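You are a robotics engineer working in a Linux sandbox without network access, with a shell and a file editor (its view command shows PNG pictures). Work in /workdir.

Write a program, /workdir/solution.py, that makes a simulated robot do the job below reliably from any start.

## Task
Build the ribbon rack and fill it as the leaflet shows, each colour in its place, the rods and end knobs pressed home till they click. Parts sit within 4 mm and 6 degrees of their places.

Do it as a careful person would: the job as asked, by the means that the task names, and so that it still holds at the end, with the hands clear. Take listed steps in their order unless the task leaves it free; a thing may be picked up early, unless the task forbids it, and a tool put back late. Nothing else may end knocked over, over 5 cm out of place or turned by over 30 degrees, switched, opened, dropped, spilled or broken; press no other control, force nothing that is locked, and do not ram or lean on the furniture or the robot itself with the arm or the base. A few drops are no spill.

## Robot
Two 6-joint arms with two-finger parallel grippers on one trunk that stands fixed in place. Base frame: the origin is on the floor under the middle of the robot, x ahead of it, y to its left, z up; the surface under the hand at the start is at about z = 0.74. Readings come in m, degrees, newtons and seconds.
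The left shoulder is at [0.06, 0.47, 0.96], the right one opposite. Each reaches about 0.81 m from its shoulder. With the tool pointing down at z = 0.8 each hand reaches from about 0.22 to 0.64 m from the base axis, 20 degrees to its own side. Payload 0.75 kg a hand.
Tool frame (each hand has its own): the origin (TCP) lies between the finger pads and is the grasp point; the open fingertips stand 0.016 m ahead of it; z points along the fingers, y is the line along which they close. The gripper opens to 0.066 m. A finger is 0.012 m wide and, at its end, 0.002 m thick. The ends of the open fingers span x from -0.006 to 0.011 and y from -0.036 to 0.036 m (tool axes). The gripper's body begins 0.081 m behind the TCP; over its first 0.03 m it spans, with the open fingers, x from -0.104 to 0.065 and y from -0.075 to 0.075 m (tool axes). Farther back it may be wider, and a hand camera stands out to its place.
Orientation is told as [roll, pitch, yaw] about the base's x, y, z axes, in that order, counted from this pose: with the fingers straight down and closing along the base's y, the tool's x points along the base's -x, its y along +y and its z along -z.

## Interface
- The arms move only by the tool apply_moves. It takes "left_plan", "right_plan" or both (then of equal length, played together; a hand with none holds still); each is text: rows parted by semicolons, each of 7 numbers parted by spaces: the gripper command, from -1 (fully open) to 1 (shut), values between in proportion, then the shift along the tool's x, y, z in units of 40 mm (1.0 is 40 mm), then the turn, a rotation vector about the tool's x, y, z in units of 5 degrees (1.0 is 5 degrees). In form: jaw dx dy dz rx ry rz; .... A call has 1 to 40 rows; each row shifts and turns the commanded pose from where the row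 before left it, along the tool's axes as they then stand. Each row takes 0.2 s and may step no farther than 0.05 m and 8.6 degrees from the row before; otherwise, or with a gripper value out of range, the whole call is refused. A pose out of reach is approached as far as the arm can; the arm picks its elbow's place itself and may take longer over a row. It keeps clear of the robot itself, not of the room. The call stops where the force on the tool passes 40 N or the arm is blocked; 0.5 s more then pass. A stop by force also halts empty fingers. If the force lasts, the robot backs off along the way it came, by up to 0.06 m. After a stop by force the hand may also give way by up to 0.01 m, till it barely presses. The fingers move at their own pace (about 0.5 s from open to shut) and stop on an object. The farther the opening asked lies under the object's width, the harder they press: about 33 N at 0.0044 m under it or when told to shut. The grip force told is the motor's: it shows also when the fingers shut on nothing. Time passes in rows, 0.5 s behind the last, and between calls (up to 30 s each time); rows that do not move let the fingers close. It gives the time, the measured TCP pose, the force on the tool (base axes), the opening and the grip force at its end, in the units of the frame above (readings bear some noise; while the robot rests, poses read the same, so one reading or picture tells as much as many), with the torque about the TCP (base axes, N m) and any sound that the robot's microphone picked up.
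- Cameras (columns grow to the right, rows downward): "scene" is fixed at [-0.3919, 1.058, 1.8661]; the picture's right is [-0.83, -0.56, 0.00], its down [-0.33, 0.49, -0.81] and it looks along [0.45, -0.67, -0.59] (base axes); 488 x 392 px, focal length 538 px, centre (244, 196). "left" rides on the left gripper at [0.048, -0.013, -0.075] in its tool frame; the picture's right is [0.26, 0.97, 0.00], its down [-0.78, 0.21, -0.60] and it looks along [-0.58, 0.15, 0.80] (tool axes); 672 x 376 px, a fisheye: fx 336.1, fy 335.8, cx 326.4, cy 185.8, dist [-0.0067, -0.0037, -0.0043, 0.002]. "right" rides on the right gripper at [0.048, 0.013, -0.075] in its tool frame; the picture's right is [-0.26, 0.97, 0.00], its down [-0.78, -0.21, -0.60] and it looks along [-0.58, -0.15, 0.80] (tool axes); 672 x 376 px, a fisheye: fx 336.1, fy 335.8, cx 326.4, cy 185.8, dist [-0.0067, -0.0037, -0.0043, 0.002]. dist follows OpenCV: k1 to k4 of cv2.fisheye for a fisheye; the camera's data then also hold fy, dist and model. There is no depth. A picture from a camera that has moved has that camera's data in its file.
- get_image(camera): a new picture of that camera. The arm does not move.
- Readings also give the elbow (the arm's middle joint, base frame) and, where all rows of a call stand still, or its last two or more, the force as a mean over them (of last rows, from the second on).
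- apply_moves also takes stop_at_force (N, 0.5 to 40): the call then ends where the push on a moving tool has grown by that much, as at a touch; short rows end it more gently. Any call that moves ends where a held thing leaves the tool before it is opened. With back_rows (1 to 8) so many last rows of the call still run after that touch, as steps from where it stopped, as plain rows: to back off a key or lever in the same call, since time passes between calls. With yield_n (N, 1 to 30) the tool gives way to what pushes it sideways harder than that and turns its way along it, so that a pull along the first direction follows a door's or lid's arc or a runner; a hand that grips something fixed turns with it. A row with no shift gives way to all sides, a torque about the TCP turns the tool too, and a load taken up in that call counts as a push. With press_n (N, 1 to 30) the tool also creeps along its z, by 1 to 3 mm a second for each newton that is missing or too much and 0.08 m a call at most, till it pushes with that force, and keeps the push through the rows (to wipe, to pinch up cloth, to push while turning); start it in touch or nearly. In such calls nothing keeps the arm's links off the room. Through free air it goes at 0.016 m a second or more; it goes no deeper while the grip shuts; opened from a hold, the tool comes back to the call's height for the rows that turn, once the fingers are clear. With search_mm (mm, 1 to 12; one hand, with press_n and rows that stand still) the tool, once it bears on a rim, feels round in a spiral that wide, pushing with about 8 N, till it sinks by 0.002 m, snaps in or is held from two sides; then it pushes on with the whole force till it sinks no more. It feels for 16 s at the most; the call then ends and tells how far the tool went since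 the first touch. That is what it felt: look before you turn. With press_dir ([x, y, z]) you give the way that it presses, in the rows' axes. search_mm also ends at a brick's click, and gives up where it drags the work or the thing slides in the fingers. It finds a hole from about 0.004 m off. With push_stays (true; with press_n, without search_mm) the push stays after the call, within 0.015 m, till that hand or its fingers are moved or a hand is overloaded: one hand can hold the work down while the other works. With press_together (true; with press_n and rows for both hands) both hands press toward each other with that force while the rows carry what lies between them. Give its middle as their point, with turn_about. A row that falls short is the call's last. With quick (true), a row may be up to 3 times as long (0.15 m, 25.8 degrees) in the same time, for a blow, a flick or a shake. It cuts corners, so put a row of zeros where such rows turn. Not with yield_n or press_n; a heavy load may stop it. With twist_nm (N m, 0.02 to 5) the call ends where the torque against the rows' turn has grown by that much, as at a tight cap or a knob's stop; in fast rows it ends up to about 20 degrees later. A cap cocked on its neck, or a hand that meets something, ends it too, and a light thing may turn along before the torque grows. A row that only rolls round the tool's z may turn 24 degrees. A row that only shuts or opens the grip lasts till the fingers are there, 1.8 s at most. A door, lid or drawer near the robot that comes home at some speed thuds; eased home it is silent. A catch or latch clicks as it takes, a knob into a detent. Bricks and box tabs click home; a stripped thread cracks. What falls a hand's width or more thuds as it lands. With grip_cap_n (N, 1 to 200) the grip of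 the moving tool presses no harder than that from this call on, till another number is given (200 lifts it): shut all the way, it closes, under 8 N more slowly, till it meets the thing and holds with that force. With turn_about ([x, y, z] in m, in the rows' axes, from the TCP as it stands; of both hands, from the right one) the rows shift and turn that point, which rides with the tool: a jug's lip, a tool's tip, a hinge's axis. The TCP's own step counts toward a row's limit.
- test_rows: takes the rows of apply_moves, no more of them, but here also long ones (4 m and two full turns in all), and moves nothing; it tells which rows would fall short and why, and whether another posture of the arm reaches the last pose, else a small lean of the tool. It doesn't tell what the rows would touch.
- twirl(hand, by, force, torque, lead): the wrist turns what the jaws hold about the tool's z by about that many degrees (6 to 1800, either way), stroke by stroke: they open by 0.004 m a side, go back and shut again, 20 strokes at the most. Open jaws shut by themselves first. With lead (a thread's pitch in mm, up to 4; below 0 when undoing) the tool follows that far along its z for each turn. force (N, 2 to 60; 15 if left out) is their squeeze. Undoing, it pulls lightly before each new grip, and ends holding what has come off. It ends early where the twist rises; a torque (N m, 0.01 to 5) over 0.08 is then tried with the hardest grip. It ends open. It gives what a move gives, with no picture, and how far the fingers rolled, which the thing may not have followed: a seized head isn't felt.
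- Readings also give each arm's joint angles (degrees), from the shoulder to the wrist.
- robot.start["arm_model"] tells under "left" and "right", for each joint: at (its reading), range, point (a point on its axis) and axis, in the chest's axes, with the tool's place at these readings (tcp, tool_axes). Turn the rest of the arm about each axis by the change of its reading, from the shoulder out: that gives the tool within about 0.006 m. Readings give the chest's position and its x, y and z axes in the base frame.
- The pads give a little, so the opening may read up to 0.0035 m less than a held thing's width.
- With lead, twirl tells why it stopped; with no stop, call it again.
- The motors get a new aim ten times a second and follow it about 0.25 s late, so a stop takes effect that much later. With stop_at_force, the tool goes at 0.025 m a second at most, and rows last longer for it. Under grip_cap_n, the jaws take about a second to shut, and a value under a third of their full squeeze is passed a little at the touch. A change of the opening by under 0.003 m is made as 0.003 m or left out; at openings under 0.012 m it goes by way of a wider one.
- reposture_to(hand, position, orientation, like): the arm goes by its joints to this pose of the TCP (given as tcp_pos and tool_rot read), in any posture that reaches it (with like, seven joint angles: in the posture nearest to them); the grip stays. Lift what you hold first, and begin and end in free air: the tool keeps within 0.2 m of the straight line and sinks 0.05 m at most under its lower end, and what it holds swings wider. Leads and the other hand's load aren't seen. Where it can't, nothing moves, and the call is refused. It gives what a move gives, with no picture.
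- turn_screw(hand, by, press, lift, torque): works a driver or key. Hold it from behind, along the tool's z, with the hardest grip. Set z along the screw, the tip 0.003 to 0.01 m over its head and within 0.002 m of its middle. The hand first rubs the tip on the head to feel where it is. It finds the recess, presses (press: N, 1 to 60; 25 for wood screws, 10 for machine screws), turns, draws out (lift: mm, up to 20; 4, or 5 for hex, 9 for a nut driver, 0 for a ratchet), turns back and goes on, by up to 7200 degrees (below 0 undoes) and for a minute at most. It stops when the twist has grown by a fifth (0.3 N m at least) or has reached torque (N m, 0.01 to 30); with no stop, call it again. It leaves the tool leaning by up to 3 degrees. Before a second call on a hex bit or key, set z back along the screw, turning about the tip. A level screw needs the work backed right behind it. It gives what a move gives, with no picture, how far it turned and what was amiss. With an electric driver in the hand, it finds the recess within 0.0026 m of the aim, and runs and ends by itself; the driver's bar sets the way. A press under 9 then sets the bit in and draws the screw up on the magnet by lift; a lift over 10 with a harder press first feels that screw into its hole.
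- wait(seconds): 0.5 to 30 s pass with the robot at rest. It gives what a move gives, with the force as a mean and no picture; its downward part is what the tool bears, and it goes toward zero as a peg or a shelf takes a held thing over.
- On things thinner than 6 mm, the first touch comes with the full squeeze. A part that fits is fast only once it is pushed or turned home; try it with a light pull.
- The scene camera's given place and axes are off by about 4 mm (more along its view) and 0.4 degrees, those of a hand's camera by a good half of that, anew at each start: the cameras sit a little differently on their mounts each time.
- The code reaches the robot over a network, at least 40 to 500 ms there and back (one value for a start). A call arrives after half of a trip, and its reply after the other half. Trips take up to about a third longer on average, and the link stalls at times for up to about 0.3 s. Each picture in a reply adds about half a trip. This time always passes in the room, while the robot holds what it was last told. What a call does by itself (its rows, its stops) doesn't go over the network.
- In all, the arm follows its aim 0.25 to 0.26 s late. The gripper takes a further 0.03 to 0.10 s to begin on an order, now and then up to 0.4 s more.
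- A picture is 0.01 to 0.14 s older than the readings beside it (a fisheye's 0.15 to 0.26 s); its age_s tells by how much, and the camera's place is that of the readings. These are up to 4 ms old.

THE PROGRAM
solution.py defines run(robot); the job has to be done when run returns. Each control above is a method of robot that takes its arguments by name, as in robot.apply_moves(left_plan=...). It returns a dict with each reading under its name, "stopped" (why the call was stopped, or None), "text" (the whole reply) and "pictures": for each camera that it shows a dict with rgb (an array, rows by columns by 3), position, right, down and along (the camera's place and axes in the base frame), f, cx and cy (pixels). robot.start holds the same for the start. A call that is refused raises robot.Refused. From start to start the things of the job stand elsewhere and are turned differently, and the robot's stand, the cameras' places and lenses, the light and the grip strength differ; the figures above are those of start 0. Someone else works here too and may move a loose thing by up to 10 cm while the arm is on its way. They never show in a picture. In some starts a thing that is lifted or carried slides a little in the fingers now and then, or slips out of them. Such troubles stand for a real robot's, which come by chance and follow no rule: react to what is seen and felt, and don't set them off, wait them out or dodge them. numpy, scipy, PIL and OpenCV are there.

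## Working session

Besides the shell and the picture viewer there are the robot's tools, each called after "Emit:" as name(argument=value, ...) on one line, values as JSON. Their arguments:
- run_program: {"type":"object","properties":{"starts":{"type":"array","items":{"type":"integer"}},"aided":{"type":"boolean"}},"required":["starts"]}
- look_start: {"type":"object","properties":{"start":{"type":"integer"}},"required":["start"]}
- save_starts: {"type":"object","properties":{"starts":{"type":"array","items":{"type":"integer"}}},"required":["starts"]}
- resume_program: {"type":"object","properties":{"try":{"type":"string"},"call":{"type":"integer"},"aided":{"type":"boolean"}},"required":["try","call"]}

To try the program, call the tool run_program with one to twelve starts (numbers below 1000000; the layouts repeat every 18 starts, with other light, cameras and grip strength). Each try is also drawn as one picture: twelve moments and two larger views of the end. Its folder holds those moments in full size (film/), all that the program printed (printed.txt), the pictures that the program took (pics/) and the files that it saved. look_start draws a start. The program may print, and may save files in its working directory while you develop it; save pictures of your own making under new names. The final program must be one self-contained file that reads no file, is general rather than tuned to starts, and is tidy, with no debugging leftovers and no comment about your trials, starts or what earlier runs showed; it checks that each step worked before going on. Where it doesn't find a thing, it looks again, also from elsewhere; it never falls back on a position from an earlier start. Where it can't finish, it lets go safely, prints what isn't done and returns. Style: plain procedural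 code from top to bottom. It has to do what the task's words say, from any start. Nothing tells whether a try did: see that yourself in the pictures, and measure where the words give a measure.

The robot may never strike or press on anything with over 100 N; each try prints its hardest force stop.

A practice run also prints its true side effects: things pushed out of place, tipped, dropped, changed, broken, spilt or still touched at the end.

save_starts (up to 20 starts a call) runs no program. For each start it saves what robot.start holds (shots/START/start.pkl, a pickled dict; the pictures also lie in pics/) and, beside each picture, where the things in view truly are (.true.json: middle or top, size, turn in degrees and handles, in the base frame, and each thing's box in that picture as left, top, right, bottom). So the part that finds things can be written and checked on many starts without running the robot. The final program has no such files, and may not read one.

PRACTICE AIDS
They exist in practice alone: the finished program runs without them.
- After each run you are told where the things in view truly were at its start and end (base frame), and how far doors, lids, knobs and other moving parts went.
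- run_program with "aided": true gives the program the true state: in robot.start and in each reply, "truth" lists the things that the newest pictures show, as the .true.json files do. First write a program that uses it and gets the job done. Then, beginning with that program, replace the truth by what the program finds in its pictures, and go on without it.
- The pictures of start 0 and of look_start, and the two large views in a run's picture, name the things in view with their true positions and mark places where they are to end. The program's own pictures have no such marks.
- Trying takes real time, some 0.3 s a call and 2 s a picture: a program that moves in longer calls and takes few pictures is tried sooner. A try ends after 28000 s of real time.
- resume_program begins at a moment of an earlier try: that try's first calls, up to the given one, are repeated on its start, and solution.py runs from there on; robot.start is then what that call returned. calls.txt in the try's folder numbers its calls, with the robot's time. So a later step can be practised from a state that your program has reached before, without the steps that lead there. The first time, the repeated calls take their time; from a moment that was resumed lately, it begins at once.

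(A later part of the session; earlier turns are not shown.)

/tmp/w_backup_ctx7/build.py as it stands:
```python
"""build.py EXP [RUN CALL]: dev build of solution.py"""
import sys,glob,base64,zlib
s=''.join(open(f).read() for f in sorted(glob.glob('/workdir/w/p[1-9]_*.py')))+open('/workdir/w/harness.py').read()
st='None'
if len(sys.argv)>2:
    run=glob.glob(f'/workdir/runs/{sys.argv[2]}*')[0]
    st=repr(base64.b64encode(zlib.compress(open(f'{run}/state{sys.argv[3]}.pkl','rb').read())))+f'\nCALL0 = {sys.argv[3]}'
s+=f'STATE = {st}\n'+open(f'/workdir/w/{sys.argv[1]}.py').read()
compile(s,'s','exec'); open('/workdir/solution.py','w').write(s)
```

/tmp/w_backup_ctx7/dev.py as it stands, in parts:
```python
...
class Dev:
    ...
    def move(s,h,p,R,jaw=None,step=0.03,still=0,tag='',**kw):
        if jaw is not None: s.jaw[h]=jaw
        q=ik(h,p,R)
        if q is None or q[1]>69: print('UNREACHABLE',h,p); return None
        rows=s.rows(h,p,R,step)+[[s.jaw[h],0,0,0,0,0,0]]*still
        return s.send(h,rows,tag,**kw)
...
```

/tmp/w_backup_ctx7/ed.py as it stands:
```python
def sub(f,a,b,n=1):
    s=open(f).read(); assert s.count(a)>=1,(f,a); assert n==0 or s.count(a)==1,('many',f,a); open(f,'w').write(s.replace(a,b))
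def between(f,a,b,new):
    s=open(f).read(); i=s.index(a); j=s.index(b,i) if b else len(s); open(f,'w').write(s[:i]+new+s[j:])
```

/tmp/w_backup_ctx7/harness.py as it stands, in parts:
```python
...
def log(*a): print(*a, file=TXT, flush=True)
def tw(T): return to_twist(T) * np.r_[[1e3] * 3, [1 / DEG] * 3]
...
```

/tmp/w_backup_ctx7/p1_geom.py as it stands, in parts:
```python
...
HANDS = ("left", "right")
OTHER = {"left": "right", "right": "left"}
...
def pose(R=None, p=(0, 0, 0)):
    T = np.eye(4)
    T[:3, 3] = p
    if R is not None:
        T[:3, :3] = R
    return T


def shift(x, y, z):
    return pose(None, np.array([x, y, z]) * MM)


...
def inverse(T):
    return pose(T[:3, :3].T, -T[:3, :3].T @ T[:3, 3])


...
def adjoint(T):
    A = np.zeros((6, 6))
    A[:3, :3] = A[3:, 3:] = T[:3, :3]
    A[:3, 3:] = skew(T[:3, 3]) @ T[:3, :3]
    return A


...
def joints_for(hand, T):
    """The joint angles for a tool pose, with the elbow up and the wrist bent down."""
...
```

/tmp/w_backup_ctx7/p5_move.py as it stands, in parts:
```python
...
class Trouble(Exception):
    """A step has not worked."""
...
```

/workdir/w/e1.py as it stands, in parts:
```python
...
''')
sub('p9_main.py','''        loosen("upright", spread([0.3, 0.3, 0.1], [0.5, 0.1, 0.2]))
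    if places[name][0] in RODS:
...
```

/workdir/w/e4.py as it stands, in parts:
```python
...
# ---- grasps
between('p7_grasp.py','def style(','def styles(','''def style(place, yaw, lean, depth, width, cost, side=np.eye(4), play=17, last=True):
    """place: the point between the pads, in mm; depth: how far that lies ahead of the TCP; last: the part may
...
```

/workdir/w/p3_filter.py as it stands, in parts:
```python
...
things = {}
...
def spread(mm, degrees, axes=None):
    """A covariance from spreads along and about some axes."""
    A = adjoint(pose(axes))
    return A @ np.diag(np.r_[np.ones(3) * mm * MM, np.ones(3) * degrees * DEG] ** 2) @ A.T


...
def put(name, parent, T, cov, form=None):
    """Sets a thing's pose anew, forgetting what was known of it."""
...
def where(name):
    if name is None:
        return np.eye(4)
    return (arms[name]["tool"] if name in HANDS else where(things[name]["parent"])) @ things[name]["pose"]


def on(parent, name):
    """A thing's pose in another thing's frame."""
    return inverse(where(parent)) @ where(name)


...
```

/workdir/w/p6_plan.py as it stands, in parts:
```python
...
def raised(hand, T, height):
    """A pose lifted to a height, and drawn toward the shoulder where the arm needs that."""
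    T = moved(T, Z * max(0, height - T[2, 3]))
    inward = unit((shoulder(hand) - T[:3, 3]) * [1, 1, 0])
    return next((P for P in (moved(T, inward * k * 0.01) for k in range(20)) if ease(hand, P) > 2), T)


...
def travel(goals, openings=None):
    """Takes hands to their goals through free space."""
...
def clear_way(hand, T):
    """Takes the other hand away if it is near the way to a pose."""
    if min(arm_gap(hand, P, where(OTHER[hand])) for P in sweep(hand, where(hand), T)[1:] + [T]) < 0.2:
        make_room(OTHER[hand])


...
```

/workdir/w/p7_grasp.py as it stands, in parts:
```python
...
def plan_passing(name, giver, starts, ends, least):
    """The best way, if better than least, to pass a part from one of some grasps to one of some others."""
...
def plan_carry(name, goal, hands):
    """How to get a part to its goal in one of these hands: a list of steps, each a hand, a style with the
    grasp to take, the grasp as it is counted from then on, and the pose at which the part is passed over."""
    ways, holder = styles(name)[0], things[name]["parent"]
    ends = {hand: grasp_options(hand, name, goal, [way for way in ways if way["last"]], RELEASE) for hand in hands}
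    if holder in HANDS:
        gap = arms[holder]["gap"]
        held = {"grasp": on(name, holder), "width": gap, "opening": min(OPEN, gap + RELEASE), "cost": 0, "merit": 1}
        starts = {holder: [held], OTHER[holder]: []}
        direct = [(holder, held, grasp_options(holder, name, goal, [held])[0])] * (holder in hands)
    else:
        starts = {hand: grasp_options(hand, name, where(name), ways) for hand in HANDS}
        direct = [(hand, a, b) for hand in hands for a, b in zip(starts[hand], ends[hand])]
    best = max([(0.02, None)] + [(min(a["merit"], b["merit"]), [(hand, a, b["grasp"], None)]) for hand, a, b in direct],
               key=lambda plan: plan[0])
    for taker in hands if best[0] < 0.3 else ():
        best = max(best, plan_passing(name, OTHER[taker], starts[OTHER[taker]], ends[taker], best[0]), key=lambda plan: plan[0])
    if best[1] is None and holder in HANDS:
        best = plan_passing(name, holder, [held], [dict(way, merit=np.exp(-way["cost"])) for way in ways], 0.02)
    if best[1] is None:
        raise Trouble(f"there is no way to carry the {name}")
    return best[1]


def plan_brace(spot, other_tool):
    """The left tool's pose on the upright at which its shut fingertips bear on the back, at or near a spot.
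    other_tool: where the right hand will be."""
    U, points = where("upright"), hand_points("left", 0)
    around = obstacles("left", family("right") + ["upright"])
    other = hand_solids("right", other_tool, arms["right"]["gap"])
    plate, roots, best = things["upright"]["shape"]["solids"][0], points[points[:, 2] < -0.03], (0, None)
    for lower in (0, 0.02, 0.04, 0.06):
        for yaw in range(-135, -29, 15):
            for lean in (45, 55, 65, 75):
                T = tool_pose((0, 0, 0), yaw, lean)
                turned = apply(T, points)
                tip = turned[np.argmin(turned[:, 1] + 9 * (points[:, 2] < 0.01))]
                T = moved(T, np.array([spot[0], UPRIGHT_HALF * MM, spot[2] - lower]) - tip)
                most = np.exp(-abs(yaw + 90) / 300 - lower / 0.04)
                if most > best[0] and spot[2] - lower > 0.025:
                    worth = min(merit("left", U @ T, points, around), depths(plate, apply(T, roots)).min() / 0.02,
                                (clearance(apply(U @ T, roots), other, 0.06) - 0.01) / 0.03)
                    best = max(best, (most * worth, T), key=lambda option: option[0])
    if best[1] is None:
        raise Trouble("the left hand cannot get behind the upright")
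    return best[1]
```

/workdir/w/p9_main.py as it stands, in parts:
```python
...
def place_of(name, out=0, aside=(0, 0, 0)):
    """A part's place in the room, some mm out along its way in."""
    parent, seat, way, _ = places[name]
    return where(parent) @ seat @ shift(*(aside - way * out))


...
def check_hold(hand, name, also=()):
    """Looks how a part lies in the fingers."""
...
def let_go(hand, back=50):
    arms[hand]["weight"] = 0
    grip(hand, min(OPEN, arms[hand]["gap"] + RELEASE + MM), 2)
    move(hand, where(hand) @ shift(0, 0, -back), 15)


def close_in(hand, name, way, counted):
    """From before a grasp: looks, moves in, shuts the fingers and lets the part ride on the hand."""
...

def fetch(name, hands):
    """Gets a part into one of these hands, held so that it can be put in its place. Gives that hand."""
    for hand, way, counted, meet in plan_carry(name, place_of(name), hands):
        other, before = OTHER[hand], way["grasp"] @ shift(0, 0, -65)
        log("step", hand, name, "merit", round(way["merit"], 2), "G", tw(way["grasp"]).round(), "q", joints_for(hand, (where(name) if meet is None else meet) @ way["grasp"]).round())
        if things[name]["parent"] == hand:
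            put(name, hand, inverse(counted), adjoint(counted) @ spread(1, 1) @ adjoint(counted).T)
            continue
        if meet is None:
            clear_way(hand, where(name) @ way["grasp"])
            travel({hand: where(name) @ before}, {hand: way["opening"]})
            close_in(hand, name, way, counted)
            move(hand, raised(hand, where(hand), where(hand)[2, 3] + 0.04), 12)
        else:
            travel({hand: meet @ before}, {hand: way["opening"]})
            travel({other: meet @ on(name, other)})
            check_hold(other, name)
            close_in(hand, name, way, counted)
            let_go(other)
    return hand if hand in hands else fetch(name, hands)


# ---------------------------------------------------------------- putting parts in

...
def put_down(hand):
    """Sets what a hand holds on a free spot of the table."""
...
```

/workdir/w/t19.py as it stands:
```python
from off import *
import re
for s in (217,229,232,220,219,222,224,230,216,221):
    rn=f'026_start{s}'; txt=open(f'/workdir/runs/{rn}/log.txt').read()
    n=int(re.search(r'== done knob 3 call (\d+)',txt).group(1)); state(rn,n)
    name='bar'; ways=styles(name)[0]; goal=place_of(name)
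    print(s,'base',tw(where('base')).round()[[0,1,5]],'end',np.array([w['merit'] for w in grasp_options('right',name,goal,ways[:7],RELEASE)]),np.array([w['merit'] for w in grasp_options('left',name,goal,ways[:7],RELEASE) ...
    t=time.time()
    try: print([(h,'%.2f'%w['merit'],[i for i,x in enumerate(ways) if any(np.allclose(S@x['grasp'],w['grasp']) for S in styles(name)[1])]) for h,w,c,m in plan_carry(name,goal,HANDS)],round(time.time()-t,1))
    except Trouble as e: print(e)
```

```bash
cd /workdir/w; cat > e2.py <<'EOF'
from ed import *
sub('p7_grasp.py','''    grasp to take, the grasp as it is counted from then on, and the pose at which the part is passed over."""''',
'''    grasp to take, the grasp as it is counted from then on, and the pose at which the part is passed over.
    Also gives whether these steps get that far; if not, they only change the hold on the part."""''')
between('p7_grasp.py','''    if best[1] is None and holder in HANDS:''','''def plan_brace''','''    if best[1]:
        return best[1], True
    if holder in HANDS:
        best = plan_passing(name, holder, [held], [dict(way, merit=np.exp(-way["cost"])) for way in ways], 0.02)
    else:
        best = max([best] + [(a["merit"], [(hand, a, a["grasp"], None)]) for hand in HANDS for a in starts[hand]],
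                   key=lambda plan: plan[0])
    if not best[1]:
        raise Trouble(f"there is no way to carry the {name}")
    return best[1], False


''')
between('p9_main.py','def fetch(','# ---------------------------------------------------------------- putting parts in','''def take(hand, name, way, counted, meet):
    """One step of a plan: a hand takes a part from where it lies, or from the other hand at a meeting pose."""
    other, before = OTHER[hand], way["grasp"] @ shift(0, 0, -65)
    log("step", hand, name, "merit", round(way["merit"], 2), "G", tw(way["grasp"]).round(), "q", joints_for(hand, (where(name) if meet is None else meet) @ way["grasp"]).round())
    if things[name]["parent"] == hand:
        put(name, hand, inverse(counted), adjoint(counted) @ spread(1, 1) @ adjoint(counted).T)
    elif meet is None:
        clear_way(hand, where(name) @ way["grasp"])
        travel({hand: where(name) @ before}, {hand: way["opening"]})
        close_in(hand, name, way, counted)
        move(hand, raised(hand, where(hand), where(hand)[2, 3] + 0.04), 12)
    else:
        travel({hand: meet @ before}, {hand: way["opening"]})
        travel({other: meet @ on(name, other)})
        check_hold(other, name)
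        close_in(hand, name, way, counted)
        let_go(other)


def fetch(name, hands):
    """Gets a part into one of these hands, held so that it can be put in its place. Gives that hand."""
    for _ in range(3):
        steps, ready = plan_carry(name, place_of(name), hands)
        for hand, way, counted, meet in steps:
            take(hand, name, way, counted, meet)
        if ready:
            return hand
        check_hold(hand, name)
    put_down(hand)
    raise Trouble(f"there is no way to hold the {name} for its place")


''')
EOF
python3 e2.py; python3 build.py full; cat t18.py t19.py | grep -n plan_carry
```

```text
14:            t=time.time(); plan=plan_carry(name,place_of(name),['right'])
34:    try: print([(h,'%.2f'%w['merit'],[i for i,x in enumerate(ways) if any(np.allclose(S@x['grasp'],w['grasp']) for S in styles(name)[1])]) for h,w,c,m in plan_carry(name,goal,HANDS)],round(time.time()-t,1))
```

Emit:
run_program(starts=[235,236,237,238,241,243,244,245,246,247,249,250])

```text
start 235: the program ran to its end; ended at 1050 s after 644 calls; force stops 0; side effects: none; picture: runs/027_start235/film.png
truly, at the start (base frame, m): rack base middle [0.507, -0.037, 0.754], turned -100.0 degrees; rack upright middle [0.481, 0.385, 0.828], turned -4.0 degrees; ribbon spool middle [0.482, -0.292, 0.774], turned -7.0 degrees; ribbon spool middle [0.572, -0.36, 0.774], turned -7.0 degrees; ribbon spool middle [0.384, -0.28, 0.774], turned -7.0 degrees; ribbon spool middle [0.586, -0.249, 0.774], turned -7.0 degrees; ribbon spool middle [0.467, -0.403, 0.774], turned -7.0 degrees; ribbon spool middle [0.377, -0.335, 0.774], turned -7.0 degrees; ribbon spool middle [0.579, -0.305, 0.774], turned -7.0 degrees; ribbon spool middle [0.37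, -0.391, 0.774], turned -7.0 degrees; ribbon spool middle [0.489, -0.237, 0.774], turned -7.0 degrees; ribbon spool middle [0.564, -0.416, 0.774], turned -7.0 degrees; ribbon spool middle [0.392, -0.224, 0.774], turned -7.0 degrees; ribbon spool middle [0.474, -0.348, 0.774], turned -7.0 degrees; guide bar middle [0.362, 0.272, 0.768], turned -94.0 degrees; long rod middle [0.593, 0.264, 0.762], turned -4.0 degrees
truly, at the end (base frame, m): rack base middle [0.391, -0.04, 0.754], turned -98.0 degrees; rack upright middle [0.417, 0.031, 0.828], turned -8.0 degrees; ribbon spool middle [0.343, 0.015, 0.807], turned -9.0 degrees; ribbon spool middle [0.34, -0.003, 0.807], turned 171.0 degrees; ribbon spool middle [0.336, -0.021, 0.807], turned -9.0 degrees; ribbon spool middle [0.334, -0.039, 0.806], turned 171.0 degrees; ribbon spool middle [0.332, -0.057, 0.806], turned -9.0 degrees; ribbon spool middle [0.413, 0.004, 0.842], turned 171.0 degrees; ribbon spool middle [0.406, -0.05, 0.842], turned -8.0 degrees; ribbon spool middle [0.407, -0.032, 0.842], turned -8.0 degrees; ribbon spool middle [0.41, -0.014, 0.842], turned -8.0 degrees; ribbon spool middle [0.479, -0.043, 0.877], turned -8.0 degrees; ribbon spool middle [0.482, -0.025, 0.877], turned -9.0 degrees; ribbon spool middle [0.484, -0.007, 0.877], turned -8.0 degrees; guide bar middle [0.286, -0.035, 0.776], turned 82.0 degrees; end knob middle [0.328, -0.078, 0.808], turned -9.0 degrees
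The rack is built and filled.
calls 644 real 1436

start 236: the program ran to its end; ended at 1158 s after 644 calls; force stops 0; side effects: none; picture: runs/027_start236/film.png
truly, at the start (base frame, m): rack base middle [0.438, -0.009, 0.754], turned 100.0 degrees; rack upright middle [0.466, 0.37, 0.828], turned 0.0 degrees; ribbon spool middle [0.442, -0.31, 0.774], turned 8.0 degrees; ribbon spool middle [0.546, -0.352, 0.774], turned 8.0 degrees; ribbon spool middle [0.345, -0.323, 0.774], turned 8.0 degrees; ribbon spool middle [0.531, -0.241, 0.774], turned 8.0 degrees; ribbon spool middle [0.457, -0.421, 0.774], turned 8.0 degrees; ribbon spool middle [0.352, -0.378, 0.774], turned 8.0 degrees; ribbon spool middle [0.539, -0.297, 0.774], turned 8.0 degrees; ribbon spool middle [0.359, -0.434, 0.774], turned 8.0 degrees; ribbon spool middle [0.434, -0.254, 0.774], turned 8.0 degrees; ribbon spool middle [0.554, -0.408, 0.774], turned 8.0 degrees; ribbon spool middle [0.337, -0.267, 0.774], turned 8.0 degrees; ribbon spool middle [0.449, -0.365, 0.774], turned 8.0 degrees; guide bar middle [0.314, 0.312, 0.753], turned 86.0 degrees; long rod middle [0.586, 0.256, 0.762], turned 0.0 degrees
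truly, at the end (base frame, m): rack base middle [0.401, -0.039, 0.754], turned -91.0 degrees; rack upright middle [0.418, 0.034, 0.828], turned -1.0 degrees; ribbon spool middle [0.346, 0.009, 0.807], turned -2.0 degrees; ribbon spool middle [0.344, -0.009, 0.807], turned -2.0 degrees; ribbon spool middle [0.344, -0.027, 0.807], turned 178.0 degrees; ribbon spool middle [0.343, -0.045, 0.807], turned -2.0 degrees; ribbon spool middle [0.343, -0.063, 0.806], turned 178.0 degrees; ribbon spool middle [0.417, 0.007, 0.842], turned 178.0 degrees; ribbon spool middle [0.415, -0.047, 0.842], turned 178.0 degrees; ribbon spool middle [0.416, -0.029, 0.842], turned -2.0 degrees; ribbon spool middle [0.416, -0.011, 0.842], turned -2.0 degrees; ribbon spool middle [0.488, -0.032, 0.877], turned 179.0 degrees; ribbon spool middle [0.489, -0.013, 0.877], turned 179.0 degrees; ribbon spool middle [0.488, 0.005, 0.877], turned -2.0 degrees; guide bar middle [0.313, 0.313, 0.753], turned 87.0 degrees; end knob middle [0.343, -0.084, 0.808], turned -3.0 degrees
bar: there is no way to carry the bar
bar: there is no way to carry the bar
bar: there is no way to carry the bar
bar: there is no way to carry the bar
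bar: there is no way to carry the bar
bar: there is no way to carry the bar
Given up: the bar would not go in.
Not done: bar
calls 644 real 1338

start 237: the program ran to its end; ended at 1133 s after 678 calls; force stops 0; side effects: none; picture: runs/027_start237/film.png
truly, at the start (base frame, m): rack base middle [0.427, -0.083, 0.754], turned -24.0 degrees; rack upright middle [0.451, 0.335, 0.828], turned -1.0 degrees; ribbon spool middle [0.438, -0.375, 0.774], turned 4.0 degrees; ribbon spool middle [0.54, -0.424, 0.774], turned 4.0 degrees; ribbon spool middle [0.34, -0.382, 0.774], turned 4.0 degrees; ribbon spool middle [0.532, -0.312, 0.774], turned 4.0 degrees; ribbon spool middle [0.446, -0.487, 0.774], turned 4.0 degrees; ribbon spool middle [0.344, -0.438, 0.774], turned 4.0 degrees; ribbon spool middle [0.536, -0.368, 0.774], turned 4.0 degrees; ribbon spool middle [0.348, -0.494, 0.774], turned 4.0 degrees; ribbon spool middle [0.434, -0.319, 0.774], turned 4.0 degrees; ribbon spool middle [0.544, -0.479, 0.774], turned 4.0 degrees; ribbon spool middle [0.336, -0.326, 0.774], turned 4.0 degrees; ribbon spool middle [0.442, -0.431, 0.774], turned 4.0 degrees; guide bar middle [0.331, 0.253, 0.766], turned -55.0 degrees; long rod middle [0.568, 0.219, 0.762], turned -1.0 degrees
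truly, at the end (base frame, m): rack base middle [0.388, -0.038, 0.754], turned -104.0 degrees; rack upright middle [0.421, 0.03, 0.828], turned -14.0 degrees; ribbon spool middle [0.344, 0.022, 0.807], turned -15.0 degrees; ribbon spool middle [0.34, 0.004, 0.807], turned -15.0 degrees; ribbon spool middle [0.335, -0.013, 0.807], turned 166.0 degrees; ribbon spool middle [0.331, -0.031, 0.807], turned -14.0 degrees; ribbon spool middle [0.327, -0.049, 0.806], turned -14.0 degrees; ribbon spool middle [0.414, 0.003, 0.842], turned 166.0 degrees; ribbon spool middle [0.4, -0.049, 0.842], turned -14.0 degrees; ribbon spool middle [0.405, -0.032, 0.842], turned -14.0 degrees; ribbon spool middle [0.409, -0.014, 0.842], turned -14.0 degrees; ribbon spool middle [0.474, -0.051, 0.877], turned 166.0 degrees; ribbon spool middle [0.479, -0.034, 0.877], turned 166.0 degrees; ribbon spool middle [0.483, -0.016, 0.877], turned -14.0 degrees; guide bar middle [0.283, -0.022, 0.776], turned -104.0 degrees; long rod middle [0.337, -0.009, 0.809], turned -23.0 degrees
bar: the bar stops short of its place
The rack is built and filled.
calls 678 real 1457

start 238: the program ran to its end; ended at 1046 s after 670 calls; force stops 0; side effects: none; picture: runs/027_start238/film.png
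truly, at the start (base frame, m): rack base middle [0.475, -0.083, 0.754], turned -91.0 degrees; rack upright middle [0.516, 0.37, 0.828], turned 0.0 degrees; ribbon spool middle [0.487, -0.324, 0.774], turned -8.0 degrees; ribbon spool middle [0.577, -0.392, 0.774], turned -8.0 degrees; ribbon spool middle [0.39, -0.311, 0.774], turned -8.0 degrees; ribbon spool middle [0.592, -0.281, 0.774], turned -8.0 degrees; ribbon spool middle [0.472, -0.435, 0.774], turned -8.0 degrees; ribbon spool middle [0.383, -0.366, 0.774], turned -8.0 degrees; ribbon spool middle [0.584, -0.336, 0.774], turned -8.0 degrees; ribbon spool middle [0.375, -0.422, 0.774], turned -8.0 degrees; ribbon spool middle [0.495, -0.268, 0.774], turned -8.0 degrees; ribbon spool middle [0.57, -0.447, 0.774], turned -8.0 degrees; ribbon spool middle [0.397, -0.255, 0.774], turned -8.0 degrees; ribbon spool middle [0.48, -0.379, 0.774], turned -8.0 degrees; guide bar middle [0.355, 0.213, 0.763], turned -75.0 degrees; long rod middle [0.636, 0.256, 0.762], turned 0.0 degrees
truly, at the end (base frame, m): rack base middle [0.432, -0.074, 0.754], turned -88.0 degrees; rack upright middle [0.444, 0.0, 0.828], turned 2.0 degrees; ribbon spool middle [0.373, -0.029, 0.808], turned 1.0 degrees; ribbon spool middle [0.374, -0.048, 0.807], turned 2.0 degrees; ribbon spool middle [0.374, -0.066, 0.807], turned 2.0 degrees; ribbon spool middle [0.375, -0.084, 0.807], turned 2.0 degrees; ribbon spool middle [0.376, -0.102, 0.806], turned 2.0 degrees; ribbon spool middle [0.445, -0.026, 0.842], turned -178.0 degrees; ribbon spool middle [0.447, -0.081, 0.842], turned 2.0 degrees; ribbon spool middle [0.446, -0.062, 0.842], turned 2.0 degrees; ribbon spool middle [0.445, -0.044, 0.842], turned -178.0 degrees; ribbon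 spool middle [0.518, -0.061, 0.877], turned 2.0 degrees; ribbon spool middle [0.517, -0.043, 0.877], turned -178.0 degrees; ribbon spool middle [0.516, -0.025, 0.877], turned 2.0 degrees; guide bar middle [0.327, -0.088, 0.776], turned -88.0 degrees; end knob middle [0.377, -0.123, 0.808], turned 4.0 degrees
bar: the bar is not where it was
The rack is built and filled.
calls 670 real 1347

start 241: the program ran to its end; ended at 1076 s after 692 calls; force stops 0; side effects: none; picture: runs/027_start241/film.png
truly, at the start (base frame, m): rack base middle [0.439, -0.089, 0.754], turned -92.0 degrees; rack upright middle [0.447, 0.315, 0.828], turned -3.0 degrees; ribbon spool middle [0.437, -0.386, 0.774], turned -1.0 degrees; ribbon spool middle [0.534, -0.444, 0.774], turned -1.0 degrees; ribbon spool middle [0.339, -0.384, 0.774], turned -1.0 degrees; ribbon spool middle [0.536, -0.332, 0.774], turned -1.0 degrees; ribbon spool middle [0.435, -0.498, 0.774], turned -1.0 degrees; ribbon spool middle [0.338, -0.44, 0.774], turned -1.0 degrees; ribbon spool middle [0.535, -0.388, 0.774], turned -1.0 degrees; ribbon spool middle [0.337, -0.496, 0.774], turned -1.0 degrees; ribbon spool middle [0.438, -0.33, 0.774], turned -1.0 degrees; ribbon spool middle [0.533, -0.5, 0.774], turned -1.0 degrees; ribbon spool middle [0.34, -0.328, 0.774], turned -1.0 degrees; ribbon spool middle [0.436, -0.442, 0.774], turned -1.0 degrees; guide bar middle [0.329, 0.202, 0.768], turned -93.0 degrees; long rod middle [0.56, 0.195, 0.762], turned -3.0 degrees
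truly, at the end (base frame, m): rack base middle [0.406, -0.049, 0.754], turned -96.0 degrees; rack upright middle [0.429, 0.022, 0.828], turned -6.0 degrees; ribbon spool middle [0.355, 0.004, 0.807], turned -7.0 degrees; ribbon spool middle [0.352, -0.014, 0.807], turned -6.0 degrees; ribbon spool middle [0.351, -0.032, 0.807], turned 173.0 degrees; ribbon spool middle [0.349, -0.05, 0.807], turned -7.0 degrees; ribbon spool middle [0.347, -0.068, 0.806], turned 174.0 degrees; ribbon spool middle [0.426, -0.004, 0.842], turned 174.0 degrees; ribbon spool middle [0.421, -0.058, 0.842], turned 174.0 degrees; ribbon spool middle [0.422, -0.04, 0.842], turned -6.0 degrees; ribbon spool middle [0.424, -0.022, 0.842], turned 174.0 degrees; ribbon spool middle [0.493, -0.049, 0.877], turned 174.0 degrees; ribbon spool middle [0.496, -0.031, 0.877], turned 174.0 degrees; ribbon spool middle [0.497, -0.012, 0.878], turned -6.0 degrees; guide bar middle [0.3, -0.048, 0.776], turned -96.0 degrees; end knob middle [0.345, -0.09, 0.808], turned 167.0 degrees
bar: the bar catches at its place
The rack is built and filled.
calls 692 real 1458

start 243: the program ran to its end; ended at 1533 s after 1124 calls; force stops 0; side effects: none; picture: runs/027_start243/film.png
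truly, at the start (base frame, m): rack base middle [0.471, -0.061, 0.754], turned -88.0 degrees; rack upright middle [0.467, 0.356, 0.828], turned -2.0 degrees; ribbon spool middle [0.455, -0.313, 0.774], turned 5.0 degrees; ribbon spool middle [0.558, -0.359, 0.774], turned 5.0 degrees; ribbon spool middle [0.357, -0.322, 0.774], turned 5.0 degrees; ribbon spool middle [0.547, -0.248, 0.774], turned 5.0 degrees; ribbon spool middle [0.465, -0.424, 0.774], turned 5.0 degrees; ribbon spool middle [0.362, -0.377, 0.774], turned 5.0 degrees; ribbon spool middle [0.552, -0.303, 0.774], turned 5.0 degrees; ribbon spool middle [0.368, -0.433, 0.774], turned 5.0 degrees; ribbon spool middle [0.45, -0.257, 0.774], turned 5.0 degrees; ribbon spool middle [0.563, -0.415, 0.774], turned 5.0 degrees; ribbon spool middle [0.352, -0.266, 0.774], turned 5.0 degrees; ribbon spool middle [0.46, -0.368, 0.774], turned 5.0 degrees; guide bar middle [0.332, 0.169, 0.76], turned 118.0 degrees; long rod middle [0.582, 0.238, 0.762], turned -2.0 degrees
truly, at the end (base frame, m): rack base middle [0.406, -0.026, 0.754], turned -94.0 degrees; rack upright middle [0.426, 0.047, 0.828], turned -4.0 degrees; ribbon spool middle [0.353, 0.026, 0.807], turned -4.0 degrees; ribbon spool middle [0.351, 0.008, 0.807], turned -4.0 degrees; ribbon spool middle [0.35, -0.01, 0.807], turned -4.0 degrees; ribbon spool middle [0.348, -0.028, 0.807], turned 176.0 degrees; ribbon spool middle [0.348, -0.046, 0.806], turned -4.0 degrees; ribbon spool middle [0.424, 0.019, 0.842], turned 176.0 degrees; ribbon spool middle [0.42, -0.035, 0.842], turned 176.0 degrees; ribbon spool middle [0.421, -0.017, 0.842], turned -4.0 degrees; ribbon spool middle [0.422, 0.001, 0.842], turned 176.0 degrees; ribbon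 spool middle [0.493, -0.023, 0.877], turned -4.0 degrees; ribbon spool middle [0.494, -0.005, 0.877], turned -5.0 degrees; ribbon spool middle [0.496, 0.013, 0.877], turned -6.0 degrees; guide bar middle [0.372, -0.544, 0.76], turned -15.0 degrees; end knob middle [0.346, -0.068, 0.808], turned 149.0 degrees
bar: the bar catches at its place
bar: the bar catches at its place
bar: the bar does not line up with its place
bar: the bar catches at its place
bar: the right hand has not got where it should
bar: the right hand has not got where it should
Given up: the bar would not go in.
Not done: bar
calls 1124 real 2257

start 244: the program ran to its end; ended at 1444 s after 894 calls; force stops 0; side effects: none; picture: runs/027_start244/film.png
truly, at the start (base frame, m): rack base middle [0.477, -0.037, 0.754], turned -66.0 degrees; rack upright middle [0.51, 0.387, 0.828], turned 0.0 degrees; ribbon spool middle [0.484, -0.336, 0.774], turned -3.0 degrees; ribbon spool middle [0.58, -0.397, 0.774], turned -3.0 degrees; ribbon spool middle [0.386, -0.331, 0.774], turned -3.0 degrees; ribbon spool middle [0.585, -0.285, 0.774], turned -3.0 degrees; ribbon spool middle [0.479, -0.448, 0.774], turned -3.0 degrees; ribbon spool middle [0.384, -0.387, 0.774], turned -3.0 degrees; ribbon spool middle [0.582, -0.341, 0.774], turned -3.0 degrees; ribbon spool middle [0.381, -0.443, 0.774], turned -3.0 degrees; ribbon spool middle [0.487, -0.28, 0.774], turned -3.0 degrees; ribbon spool middle [0.577, -0.452, 0.774], turned -3.0 degrees; ribbon spool middle [0.389, -0.275, 0.774], turned -3.0 degrees; ribbon spool middle [0.482, -0.392, 0.774], turned -3.0 degrees; guide bar middle [0.382, 0.332, 0.766], turned -95.0 degrees; long rod middle [0.63, 0.273, 0.762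], turned 0.0 degrees
truly, at the end (base frame, m): rack base middle [0.424, -0.033, 0.754], turned -99.0 degrees; rack upright middle [0.45, 0.038, 0.828], turned -9.0 degrees; ribbon spool middle [0.375, 0.022, 0.807], turned -9.0 degrees; ribbon spool middle [0.371, 0.005, 0.807], turned -9.0 degrees; ribbon spool middle [0.369, -0.013, 0.807], turned -9.0 degrees; ribbon spool middle [0.366, -0.031, 0.807], turned -9.0 degrees; ribbon spool middle [0.363, -0.049, 0.806], turned 171.0 degrees; ribbon spool middle [0.445, 0.009, 0.842], turned 171.0 degrees; ribbon spool middle [0.438, -0.044, 0.842], turned -9.0 degrees; ribbon spool middle [0.44, -0.026, 0.842], turned -9.0 degrees; ribbon spool middle [0.442, -0.008, 0.842], turned 171.0 degrees; ribbon spool middle [0.511, -0.038, 0.877], turned -8.0 degrees; ribbon spool middle [0.513, -0.02, 0.877], turned -9.0 degrees; ribbon spool middle [0.516, -0.002, 0.877], turned -9.0 degrees; guide bar middle [0.318, -0.026, 0.776], turned 81.0 degrees; end knob middle [0.36, -0.07, 0.808], turned 167.0 degrees
bar: the bar catches at its place
bar: the bar catches at its place
The rack is built and filled.
calls 894 real 1979

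start 245: the program ran to its end; ended at 1519 s after 923 calls; force stops 0; side effects: none; picture: runs/027_start245/film.png
truly, at the start (base frame, m): rack base middle [0.464, -0.067, 0.754], turned -98.0 degrees; rack upright middle [0.456, 0.379, 0.828], turned 1.0 degrees; ribbon spool middle [0.474, -0.307, 0.774], turned 0.0 degrees; ribbon spool middle [0.572, -0.363, 0.774], turned 0.0 degrees; ribbon spool middle [0.376, -0.308, 0.774], turned 0.0 degrees; ribbon spool middle [0.571, -0.251, 0.774], turned 0.0 degrees; ribbon spool middle [0.474, -0.419, 0.774], turned 0.0 degrees; ribbon spool middle [0.376, -0.364, 0.774], turned 0.0 degrees; ribbon spool middle [0.572, -0.307, 0.774], turned 0.0 degrees; ribbon spool middle [0.376, -0.42, 0.774], turned 0.0 degrees; ribbon spool middle [0.473, -0.251, 0.774], turned 0.0 degrees; ribbon spool middle [0.572, -0.419, 0.774], turned 0.0 degrees; ribbon spool middle [0.375, -0.252, 0.774], turned 0.0 degrees; ribbon spool middle [0.474, -0.363, 0.774], turned 0.0 degrees; guide bar middle [0.329, 0.199, 0.763], turned -39.0 degrees; long rod middle [0.577, 0.267, 0.762], turned 1.0 degrees
truly, at the end (base frame, m): rack base middle [0.392, -0.042, 0.754], turned -95.0 degrees; rack upright middle [0.415, 0.03, 0.828], turned -5.0 degrees; ribbon spool middle [0.341, 0.01, 0.807], turned -6.0 degrees; ribbon spool middle [0.339, -0.008, 0.807], turned -6.0 degrees; ribbon spool middle [0.336, -0.026, 0.807], turned -5.0 degrees; ribbon spool middle [0.335, -0.044, 0.807], turned -5.0 degrees; ribbon spool middle [0.333, -0.062, 0.806], turned 175.0 degrees; ribbon spool middle [0.412, 0.004, 0.843], turned 174.0 degrees; ribbon spool middle [0.406, -0.051, 0.842], turned -5.0 degrees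; ribbon spool middle [0.408, -0.032, 0.842], turned -5.0 degrees; ribbon spool middle [0.411, -0.014, 0.842], turned 174.0 degrees; ribbon spool middle [0.48, -0.041, 0.877], turned 175.0 degrees; ribbon spool middle [0.481, -0.023, 0.877], turned 175.0 degrees; ribbon spool middle [0.483, -0.005, 0.877], turned -5.0 degrees; guide bar middle [0.287, -0.042, 0.776], turned 85.0 degrees; end knob middle [0.332, -0.083, 0.808], turned 170.0 degrees
bar: there is no way to hold the bar for its place
bar: there is no way to hold the bar for its place
bar: the bar catches at its place
bar: the bar catches at its place
The rack is built and filled.
calls 923 real 1990

start 246: the program ran to its end; ended at 1567 s after 807 calls; force stops 0; side effects: spool rack bar on the floor; picture: runs/027_start246/film.png
truly, at the start (base frame, m): rack base middle [0.463, -0.024, 0.754], turned 98.0 degrees; rack upright middle [0.417, 0.391, 0.828], turned 2.0 degrees; ribbon spool middle [0.424, -0.289, 0.774], turned -1.0 degrees; ribbon spool middle [0.521, -0.347, 0.774], turned -1.0 degrees; ribbon spool middle [0.326, -0.288, 0.774], turned -1.0 degrees; ribbon spool middle [0.523, -0.235, 0.774], turned -1.0 degrees; ribbon spool middle [0.422, -0.401, 0.774], turned -1.0 degrees; ribbon spool middle [0.325, -0.344, 0.774], turned -1.0 degrees; ribbon spool middle [0.522, -0.291, 0.774], turned -1.0 degrees; ribbon spool middle [0.324, -0.4, 0.774], turned -1.0 degrees; ribbon spool middle [0.425, -0.233, 0.774], turned -1.0 degrees; ribbon spool middle [0.52, -0.403, 0.774], turned -1.0 degrees; ribbon spool middle [0.327, -0.232, 0.774], turned -1.0 degrees; ribbon spool middle [0.423, -0.345, 0.774], turned -1.0 degrees; guide bar middle [0.308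, 0.268, 0.768], turned -88.0 degrees; long rod middle [0.539, 0.28, 0.762], turned 2.0 degrees
truly, at the end (base frame, m): rack base middle [0.369, -0.036, 0.754], turned -97.0 degrees; rack upright middle [0.393, 0.036, 0.828], turned -7.0 degrees; ribbon spool middle [0.319, 0.019, 0.807], turned 173.0 degrees; ribbon spool middle [0.316, 0.001, 0.807], turned -7.0 degrees; ribbon spool middle [0.313, -0.017, 0.807], turned -7.0 degrees; ribbon spool middle [0.312, -0.035, 0.806], turned -7.0 degrees; ribbon spool middle [0.309, -0.053, 0.806], turned -7.0 degrees; ribbon spool middle [0.389, 0.009, 0.842], turned 173.0 degrees; ribbon spool middle [0.383, -0.045, 0.842], turned -7.0 degrees; ribbon spool middle [0.385, -0.027, 0.842], turned -7.0 degrees; ribbon spool middle [0.387, -0.009, 0.842], turned 172.0 degrees; ribbon spool middle [0.456, -0.038, 0.877], turned -7.0 degrees; ribbon spool middle [0.458, -0.02, 0.877], turned -8.0 degrees; ribbon spool middle [0.46, -0.002, 0.877], turned 173.0 degrees; end knob middle [0.307, -0.075, 0.808], turned -8.0 degrees; end knob middle [0.381, -0.066, 0.843], turned 169.0 degrees
bar: the bar is not seen in its place
bar: the bar is not where it was
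bar: the bar is not where it was
bar: the bar is not where it was
bar: the bar is not where it was
bar: the bar is not where it was
Given up: the bar would not go in.
Not done: bar
calls 807 real 1898

start 247: the program ran to its end; ended at 983 s after 679 calls; force stops 1, the hardest at 40 N; side effects: none; picture: runs/027_start247/film.png
truly, at the start (base frame, m): rack base middle [0.49, 0.012, 0.754], turned -66.0 degrees; rack upright middle [0.52, 0.423, 0.828], turned -3.0 degrees; ribbon spool middle [0.488, -0.273, 0.774], turned -2.0 degrees; ribbon spool middle [0.585, -0.332, 0.774], turned -2.0 degrees; ribbon spool middle [0.39, -0.27, 0.774], turned -2.0 degrees; ribbon spool middle [0.588, -0.22, 0.774], turned -2.0 degrees; ribbon spool middle [0.485, -0.385, 0.774], turned -2.0 degrees; ribbon spool middle [0.389, -0.326, 0.774], turned -2.0 degrees; ribbon spool middle [0.586, -0.276, 0.774], turned -2.0 degrees; ribbon spool middle [0.387, -0.382, 0.774], turned -2.0 degrees; ribbon spool middle [0.49, -0.217, 0.774], turned -2.0 degrees; ribbon spool middle [0.583, -0.388, 0.774], turned -2.0 degrees; ribbon spool middle [0.392, -0.214, 0.774], turned -2.0 degrees; ribbon spool middle [0.487, -0.329, 0.774], turned -2.0 degrees; guide bar middle [0.403, 0.308, 0.768], turned -93.0 degrees; long rod middle [0.634, 0.303, 0.762], turned -3.0 degrees
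truly, at the end (base frame, m): rack base middle [0.433, -0.011, 0.754], turned -92.0 degrees; rack upright middle [0.451, 0.062, 0.828], turned -2.0 degrees; ribbon spool middle [0.378, 0.038, 0.808], turned -3.0 degrees; ribbon spool middle [0.377, 0.02, 0.807], turned -2.0 degrees; ribbon spool middle [0.376, 0.002, 0.807], turned -2.0 degrees; ribbon spool middle [0.375, -0.016, 0.807], turned 178.0 degrees; ribbon spool middle [0.375, -0.034, 0.806], turned -2.0 degrees; ribbon spool middle [0.45, 0.035, 0.843], turned 177.0 degrees; ribbon spool middle [0.448, -0.019, 0.842], turned -2.0 degrees; ribbon spool middle [0.449, -0.001, 0.842], turned -2.0 degrees; ribbon spool middle [0.449, 0.017, 0.842], turned -4.0 degrees; ribbon spool middle [0.52, -0.004, 0.877], turned -2.0 degrees; ribbon spool middle [0.52, 0.014, 0.877], turned -2.0 degrees; ribbon spool middle [0.521, 0.032, 0.877], turned -2.0 degrees; guide bar middle [0.328, -0.018, 0.776], turned -92.0 degrees; end knob middle [0.375, -0.056, 0.808], turned -4.0 degrees
spool 4: the right hand has not got where it should
spool 4: a move was stopped: stopped in row 12 (right hand): the force on the tool passed its limit at 40 N (the readings are from after the stop); the commanded pose is now the measured one
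The rack is built and filled.
calls 679 real 1297

start 249: the program ran to its end; ended at 1402 s after 904 calls; force stops 0; side effects: none; picture: runs/027_start249/film.png
truly, at the start (base frame, m): rack base middle [0.428, -0.127, 0.754], turned -89.0 degrees; rack upright middle [0.434, 0.275, 0.828], turned 11.0 degrees; ribbon spool middle [0.453, -0.402, 0.774], turned -8.0 degrees; ribbon spool middle [0.542, -0.471, 0.774], turned -8.0 degrees; ribbon spool middle [0.356, -0.389, 0.774], turned -8.0 degrees; ribbon spool middle [0.558, -0.36, 0.774], turned -8.0 degrees; ribbon spool middle [0.438, -0.513, 0.774], turned -8.0 degrees; ribbon spool middle [0.348, -0.444, 0.774], turned -8.0 degrees; ribbon spool middle [0.55, -0.416, 0.774], turned -8.0 degrees; ribbon spool middle [0.341, -0.5, 0.774], turned -8.0 degrees; ribbon spool middle [0.461, -0.347, 0.774], turned -8.0 degrees; ribbon spool middle [0.535, -0.527, 0.774], turned -8.0 degrees; ribbon spool middle [0.364, -0.333, 0.774], turned -8.0 degrees; ribbon spool middle [0.445, -0.458, 0.774], turned -8.0 degrees; guide bar middle [0.33, 0.059, 0.76], turned 141.0 degrees; long rod middle [0.573, 0.186, 0.762], turned 11.0 degrees
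truly, at the end (base frame, m): rack base middle [0.403, -0.107, 0.754], turned -96.0 degrees; rack upright middle [0.426, -0.035, 0.828], turned -6.0 degrees; ribbon spool middle [0.352, -0.054, 0.808], turned 173.0 degrees; ribbon spool middle [0.349, -0.072, 0.807], turned -6.0 degrees; ribbon spool middle [0.348, -0.09, 0.807], turned 173.0 degrees; ribbon spool middle [0.346, -0.108, 0.807], turned 174.0 degrees; ribbon spool middle [0.345, -0.126, 0.806], turned -6.0 degrees; ribbon spool middle [0.423, -0.062, 0.843], turned 174.0 degrees; ribbon spool middle [0.417, -0.117, 0.842], turned 174.0 degrees; ribbon spool middle [0.42, -0.099, 0.842], turned -6.0 degrees; ribbon spool middle [0.421, -0.08, 0.842], turned 174.0 degrees; ribbon spool middle [0.49, -0.107, 0.877], turned -6.0 degrees; ribbon spool middle [0.492, -0.09, 0.877], turned 174.0 degrees; ribbon spool middle [0.494, -0.072, 0.877], turned -6.0 degrees; guide bar middle [0.298, -0.106, 0.776], turned 84.0 degrees; end knob middle [0.342, -0.147, 0.808], turned -7.0 degrees
bar: the bar stops short of its place
bar: the bar stops short of its place
The rack is built and filled.
calls 904 real 1941

start 250: the program ran to its end; ended at 1192 s after 667 calls; force stops 0; side effects: none; picture: runs/027_start250/film.png
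truly, at the start (base frame, m): rack base middle [0.402, -0.153, 0.754], turned 96.0 degrees; rack upright middle [0.405, 0.249, 0.828], turned 3.0 degrees; ribbon spool middle [0.4, -0.428, 0.774], turned 4.0 degrees; ribbon spool middle [0.502, -0.477, 0.774], turned 4.0 degrees; ribbon spool middle [0.302, -0.436, 0.774], turned 4.0 degrees; ribbon spool middle [0.493, -0.365, 0.774], turned 4.0 degrees; ribbon spool middle [0.408, -0.54, 0.774], turned 4.0 degrees; ribbon spool middle [0.306, -0.492, 0.774], turned 4.0 degrees; ribbon spool middle [0.497, -0.421, 0.774], turned 4.0 degrees; ribbon spool middle [0.31, -0.547, 0.774], turned 4.0 degrees; ribbon spool middle [0.395, -0.373, 0.774], turned 4.0 degrees; ribbon spool middle [0.506, -0.533, 0.774], turned 4.0 degrees; ribbon spool middle [0.298, -0.38, 0.774], turned 4.0 degrees; ribbon spool middle [0.404, -0.484, 0.774], turned 4.0 degrees; guide bar middle [0.3, 0.123, 0.768], turned -87.0 degrees; long rod middle [0.531, 0.141, 0.762], turned 3.0 degrees
truly, at the end (base frame, m): rack base middle [0.369, -0.122, 0.754], turned -98.0 degrees; rack upright middle [0.394, -0.051, 0.828], turned -8.0 degrees; ribbon spool middle [0.319, -0.067, 0.807], turned 172.0 degrees; ribbon spool middle [0.316, -0.085, 0.807], turned -8.0 degrees; ribbon spool middle [0.314, -0.103, 0.807], turned -9.0 degrees; ribbon spool middle [0.311, -0.121, 0.807], turned 172.0 degrees; ribbon spool middle [0.309, -0.139, 0.806], turned -8.0 degrees; ribbon spool middle [0.39, -0.078, 0.842], turned -8.0 degrees; ribbon spool middle [0.382, -0.132, 0.842], turned -8.0 degrees; ribbon spool middle [0.385, -0.113, 0.842], turned -7.0 degrees; ribbon spool middle [0.388, -0.095, 0.842], turned 172.0 degrees; ribbon spool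 middle [0.456, -0.126, 0.877], turned 172.0 degrees; ribbon spool middle [0.459, -0.107, 0.877], turned 172.0 degrees; ribbon spool middle [0.462, -0.089, 0.877], turned -8.0 degrees; guide bar middle [0.263, -0.116, 0.776], turned -98.0 degrees; end knob middle [0.306, -0.16, 0.808], turned 170.0 degrees
The rack is built and filled.
calls 667 real 1546
```

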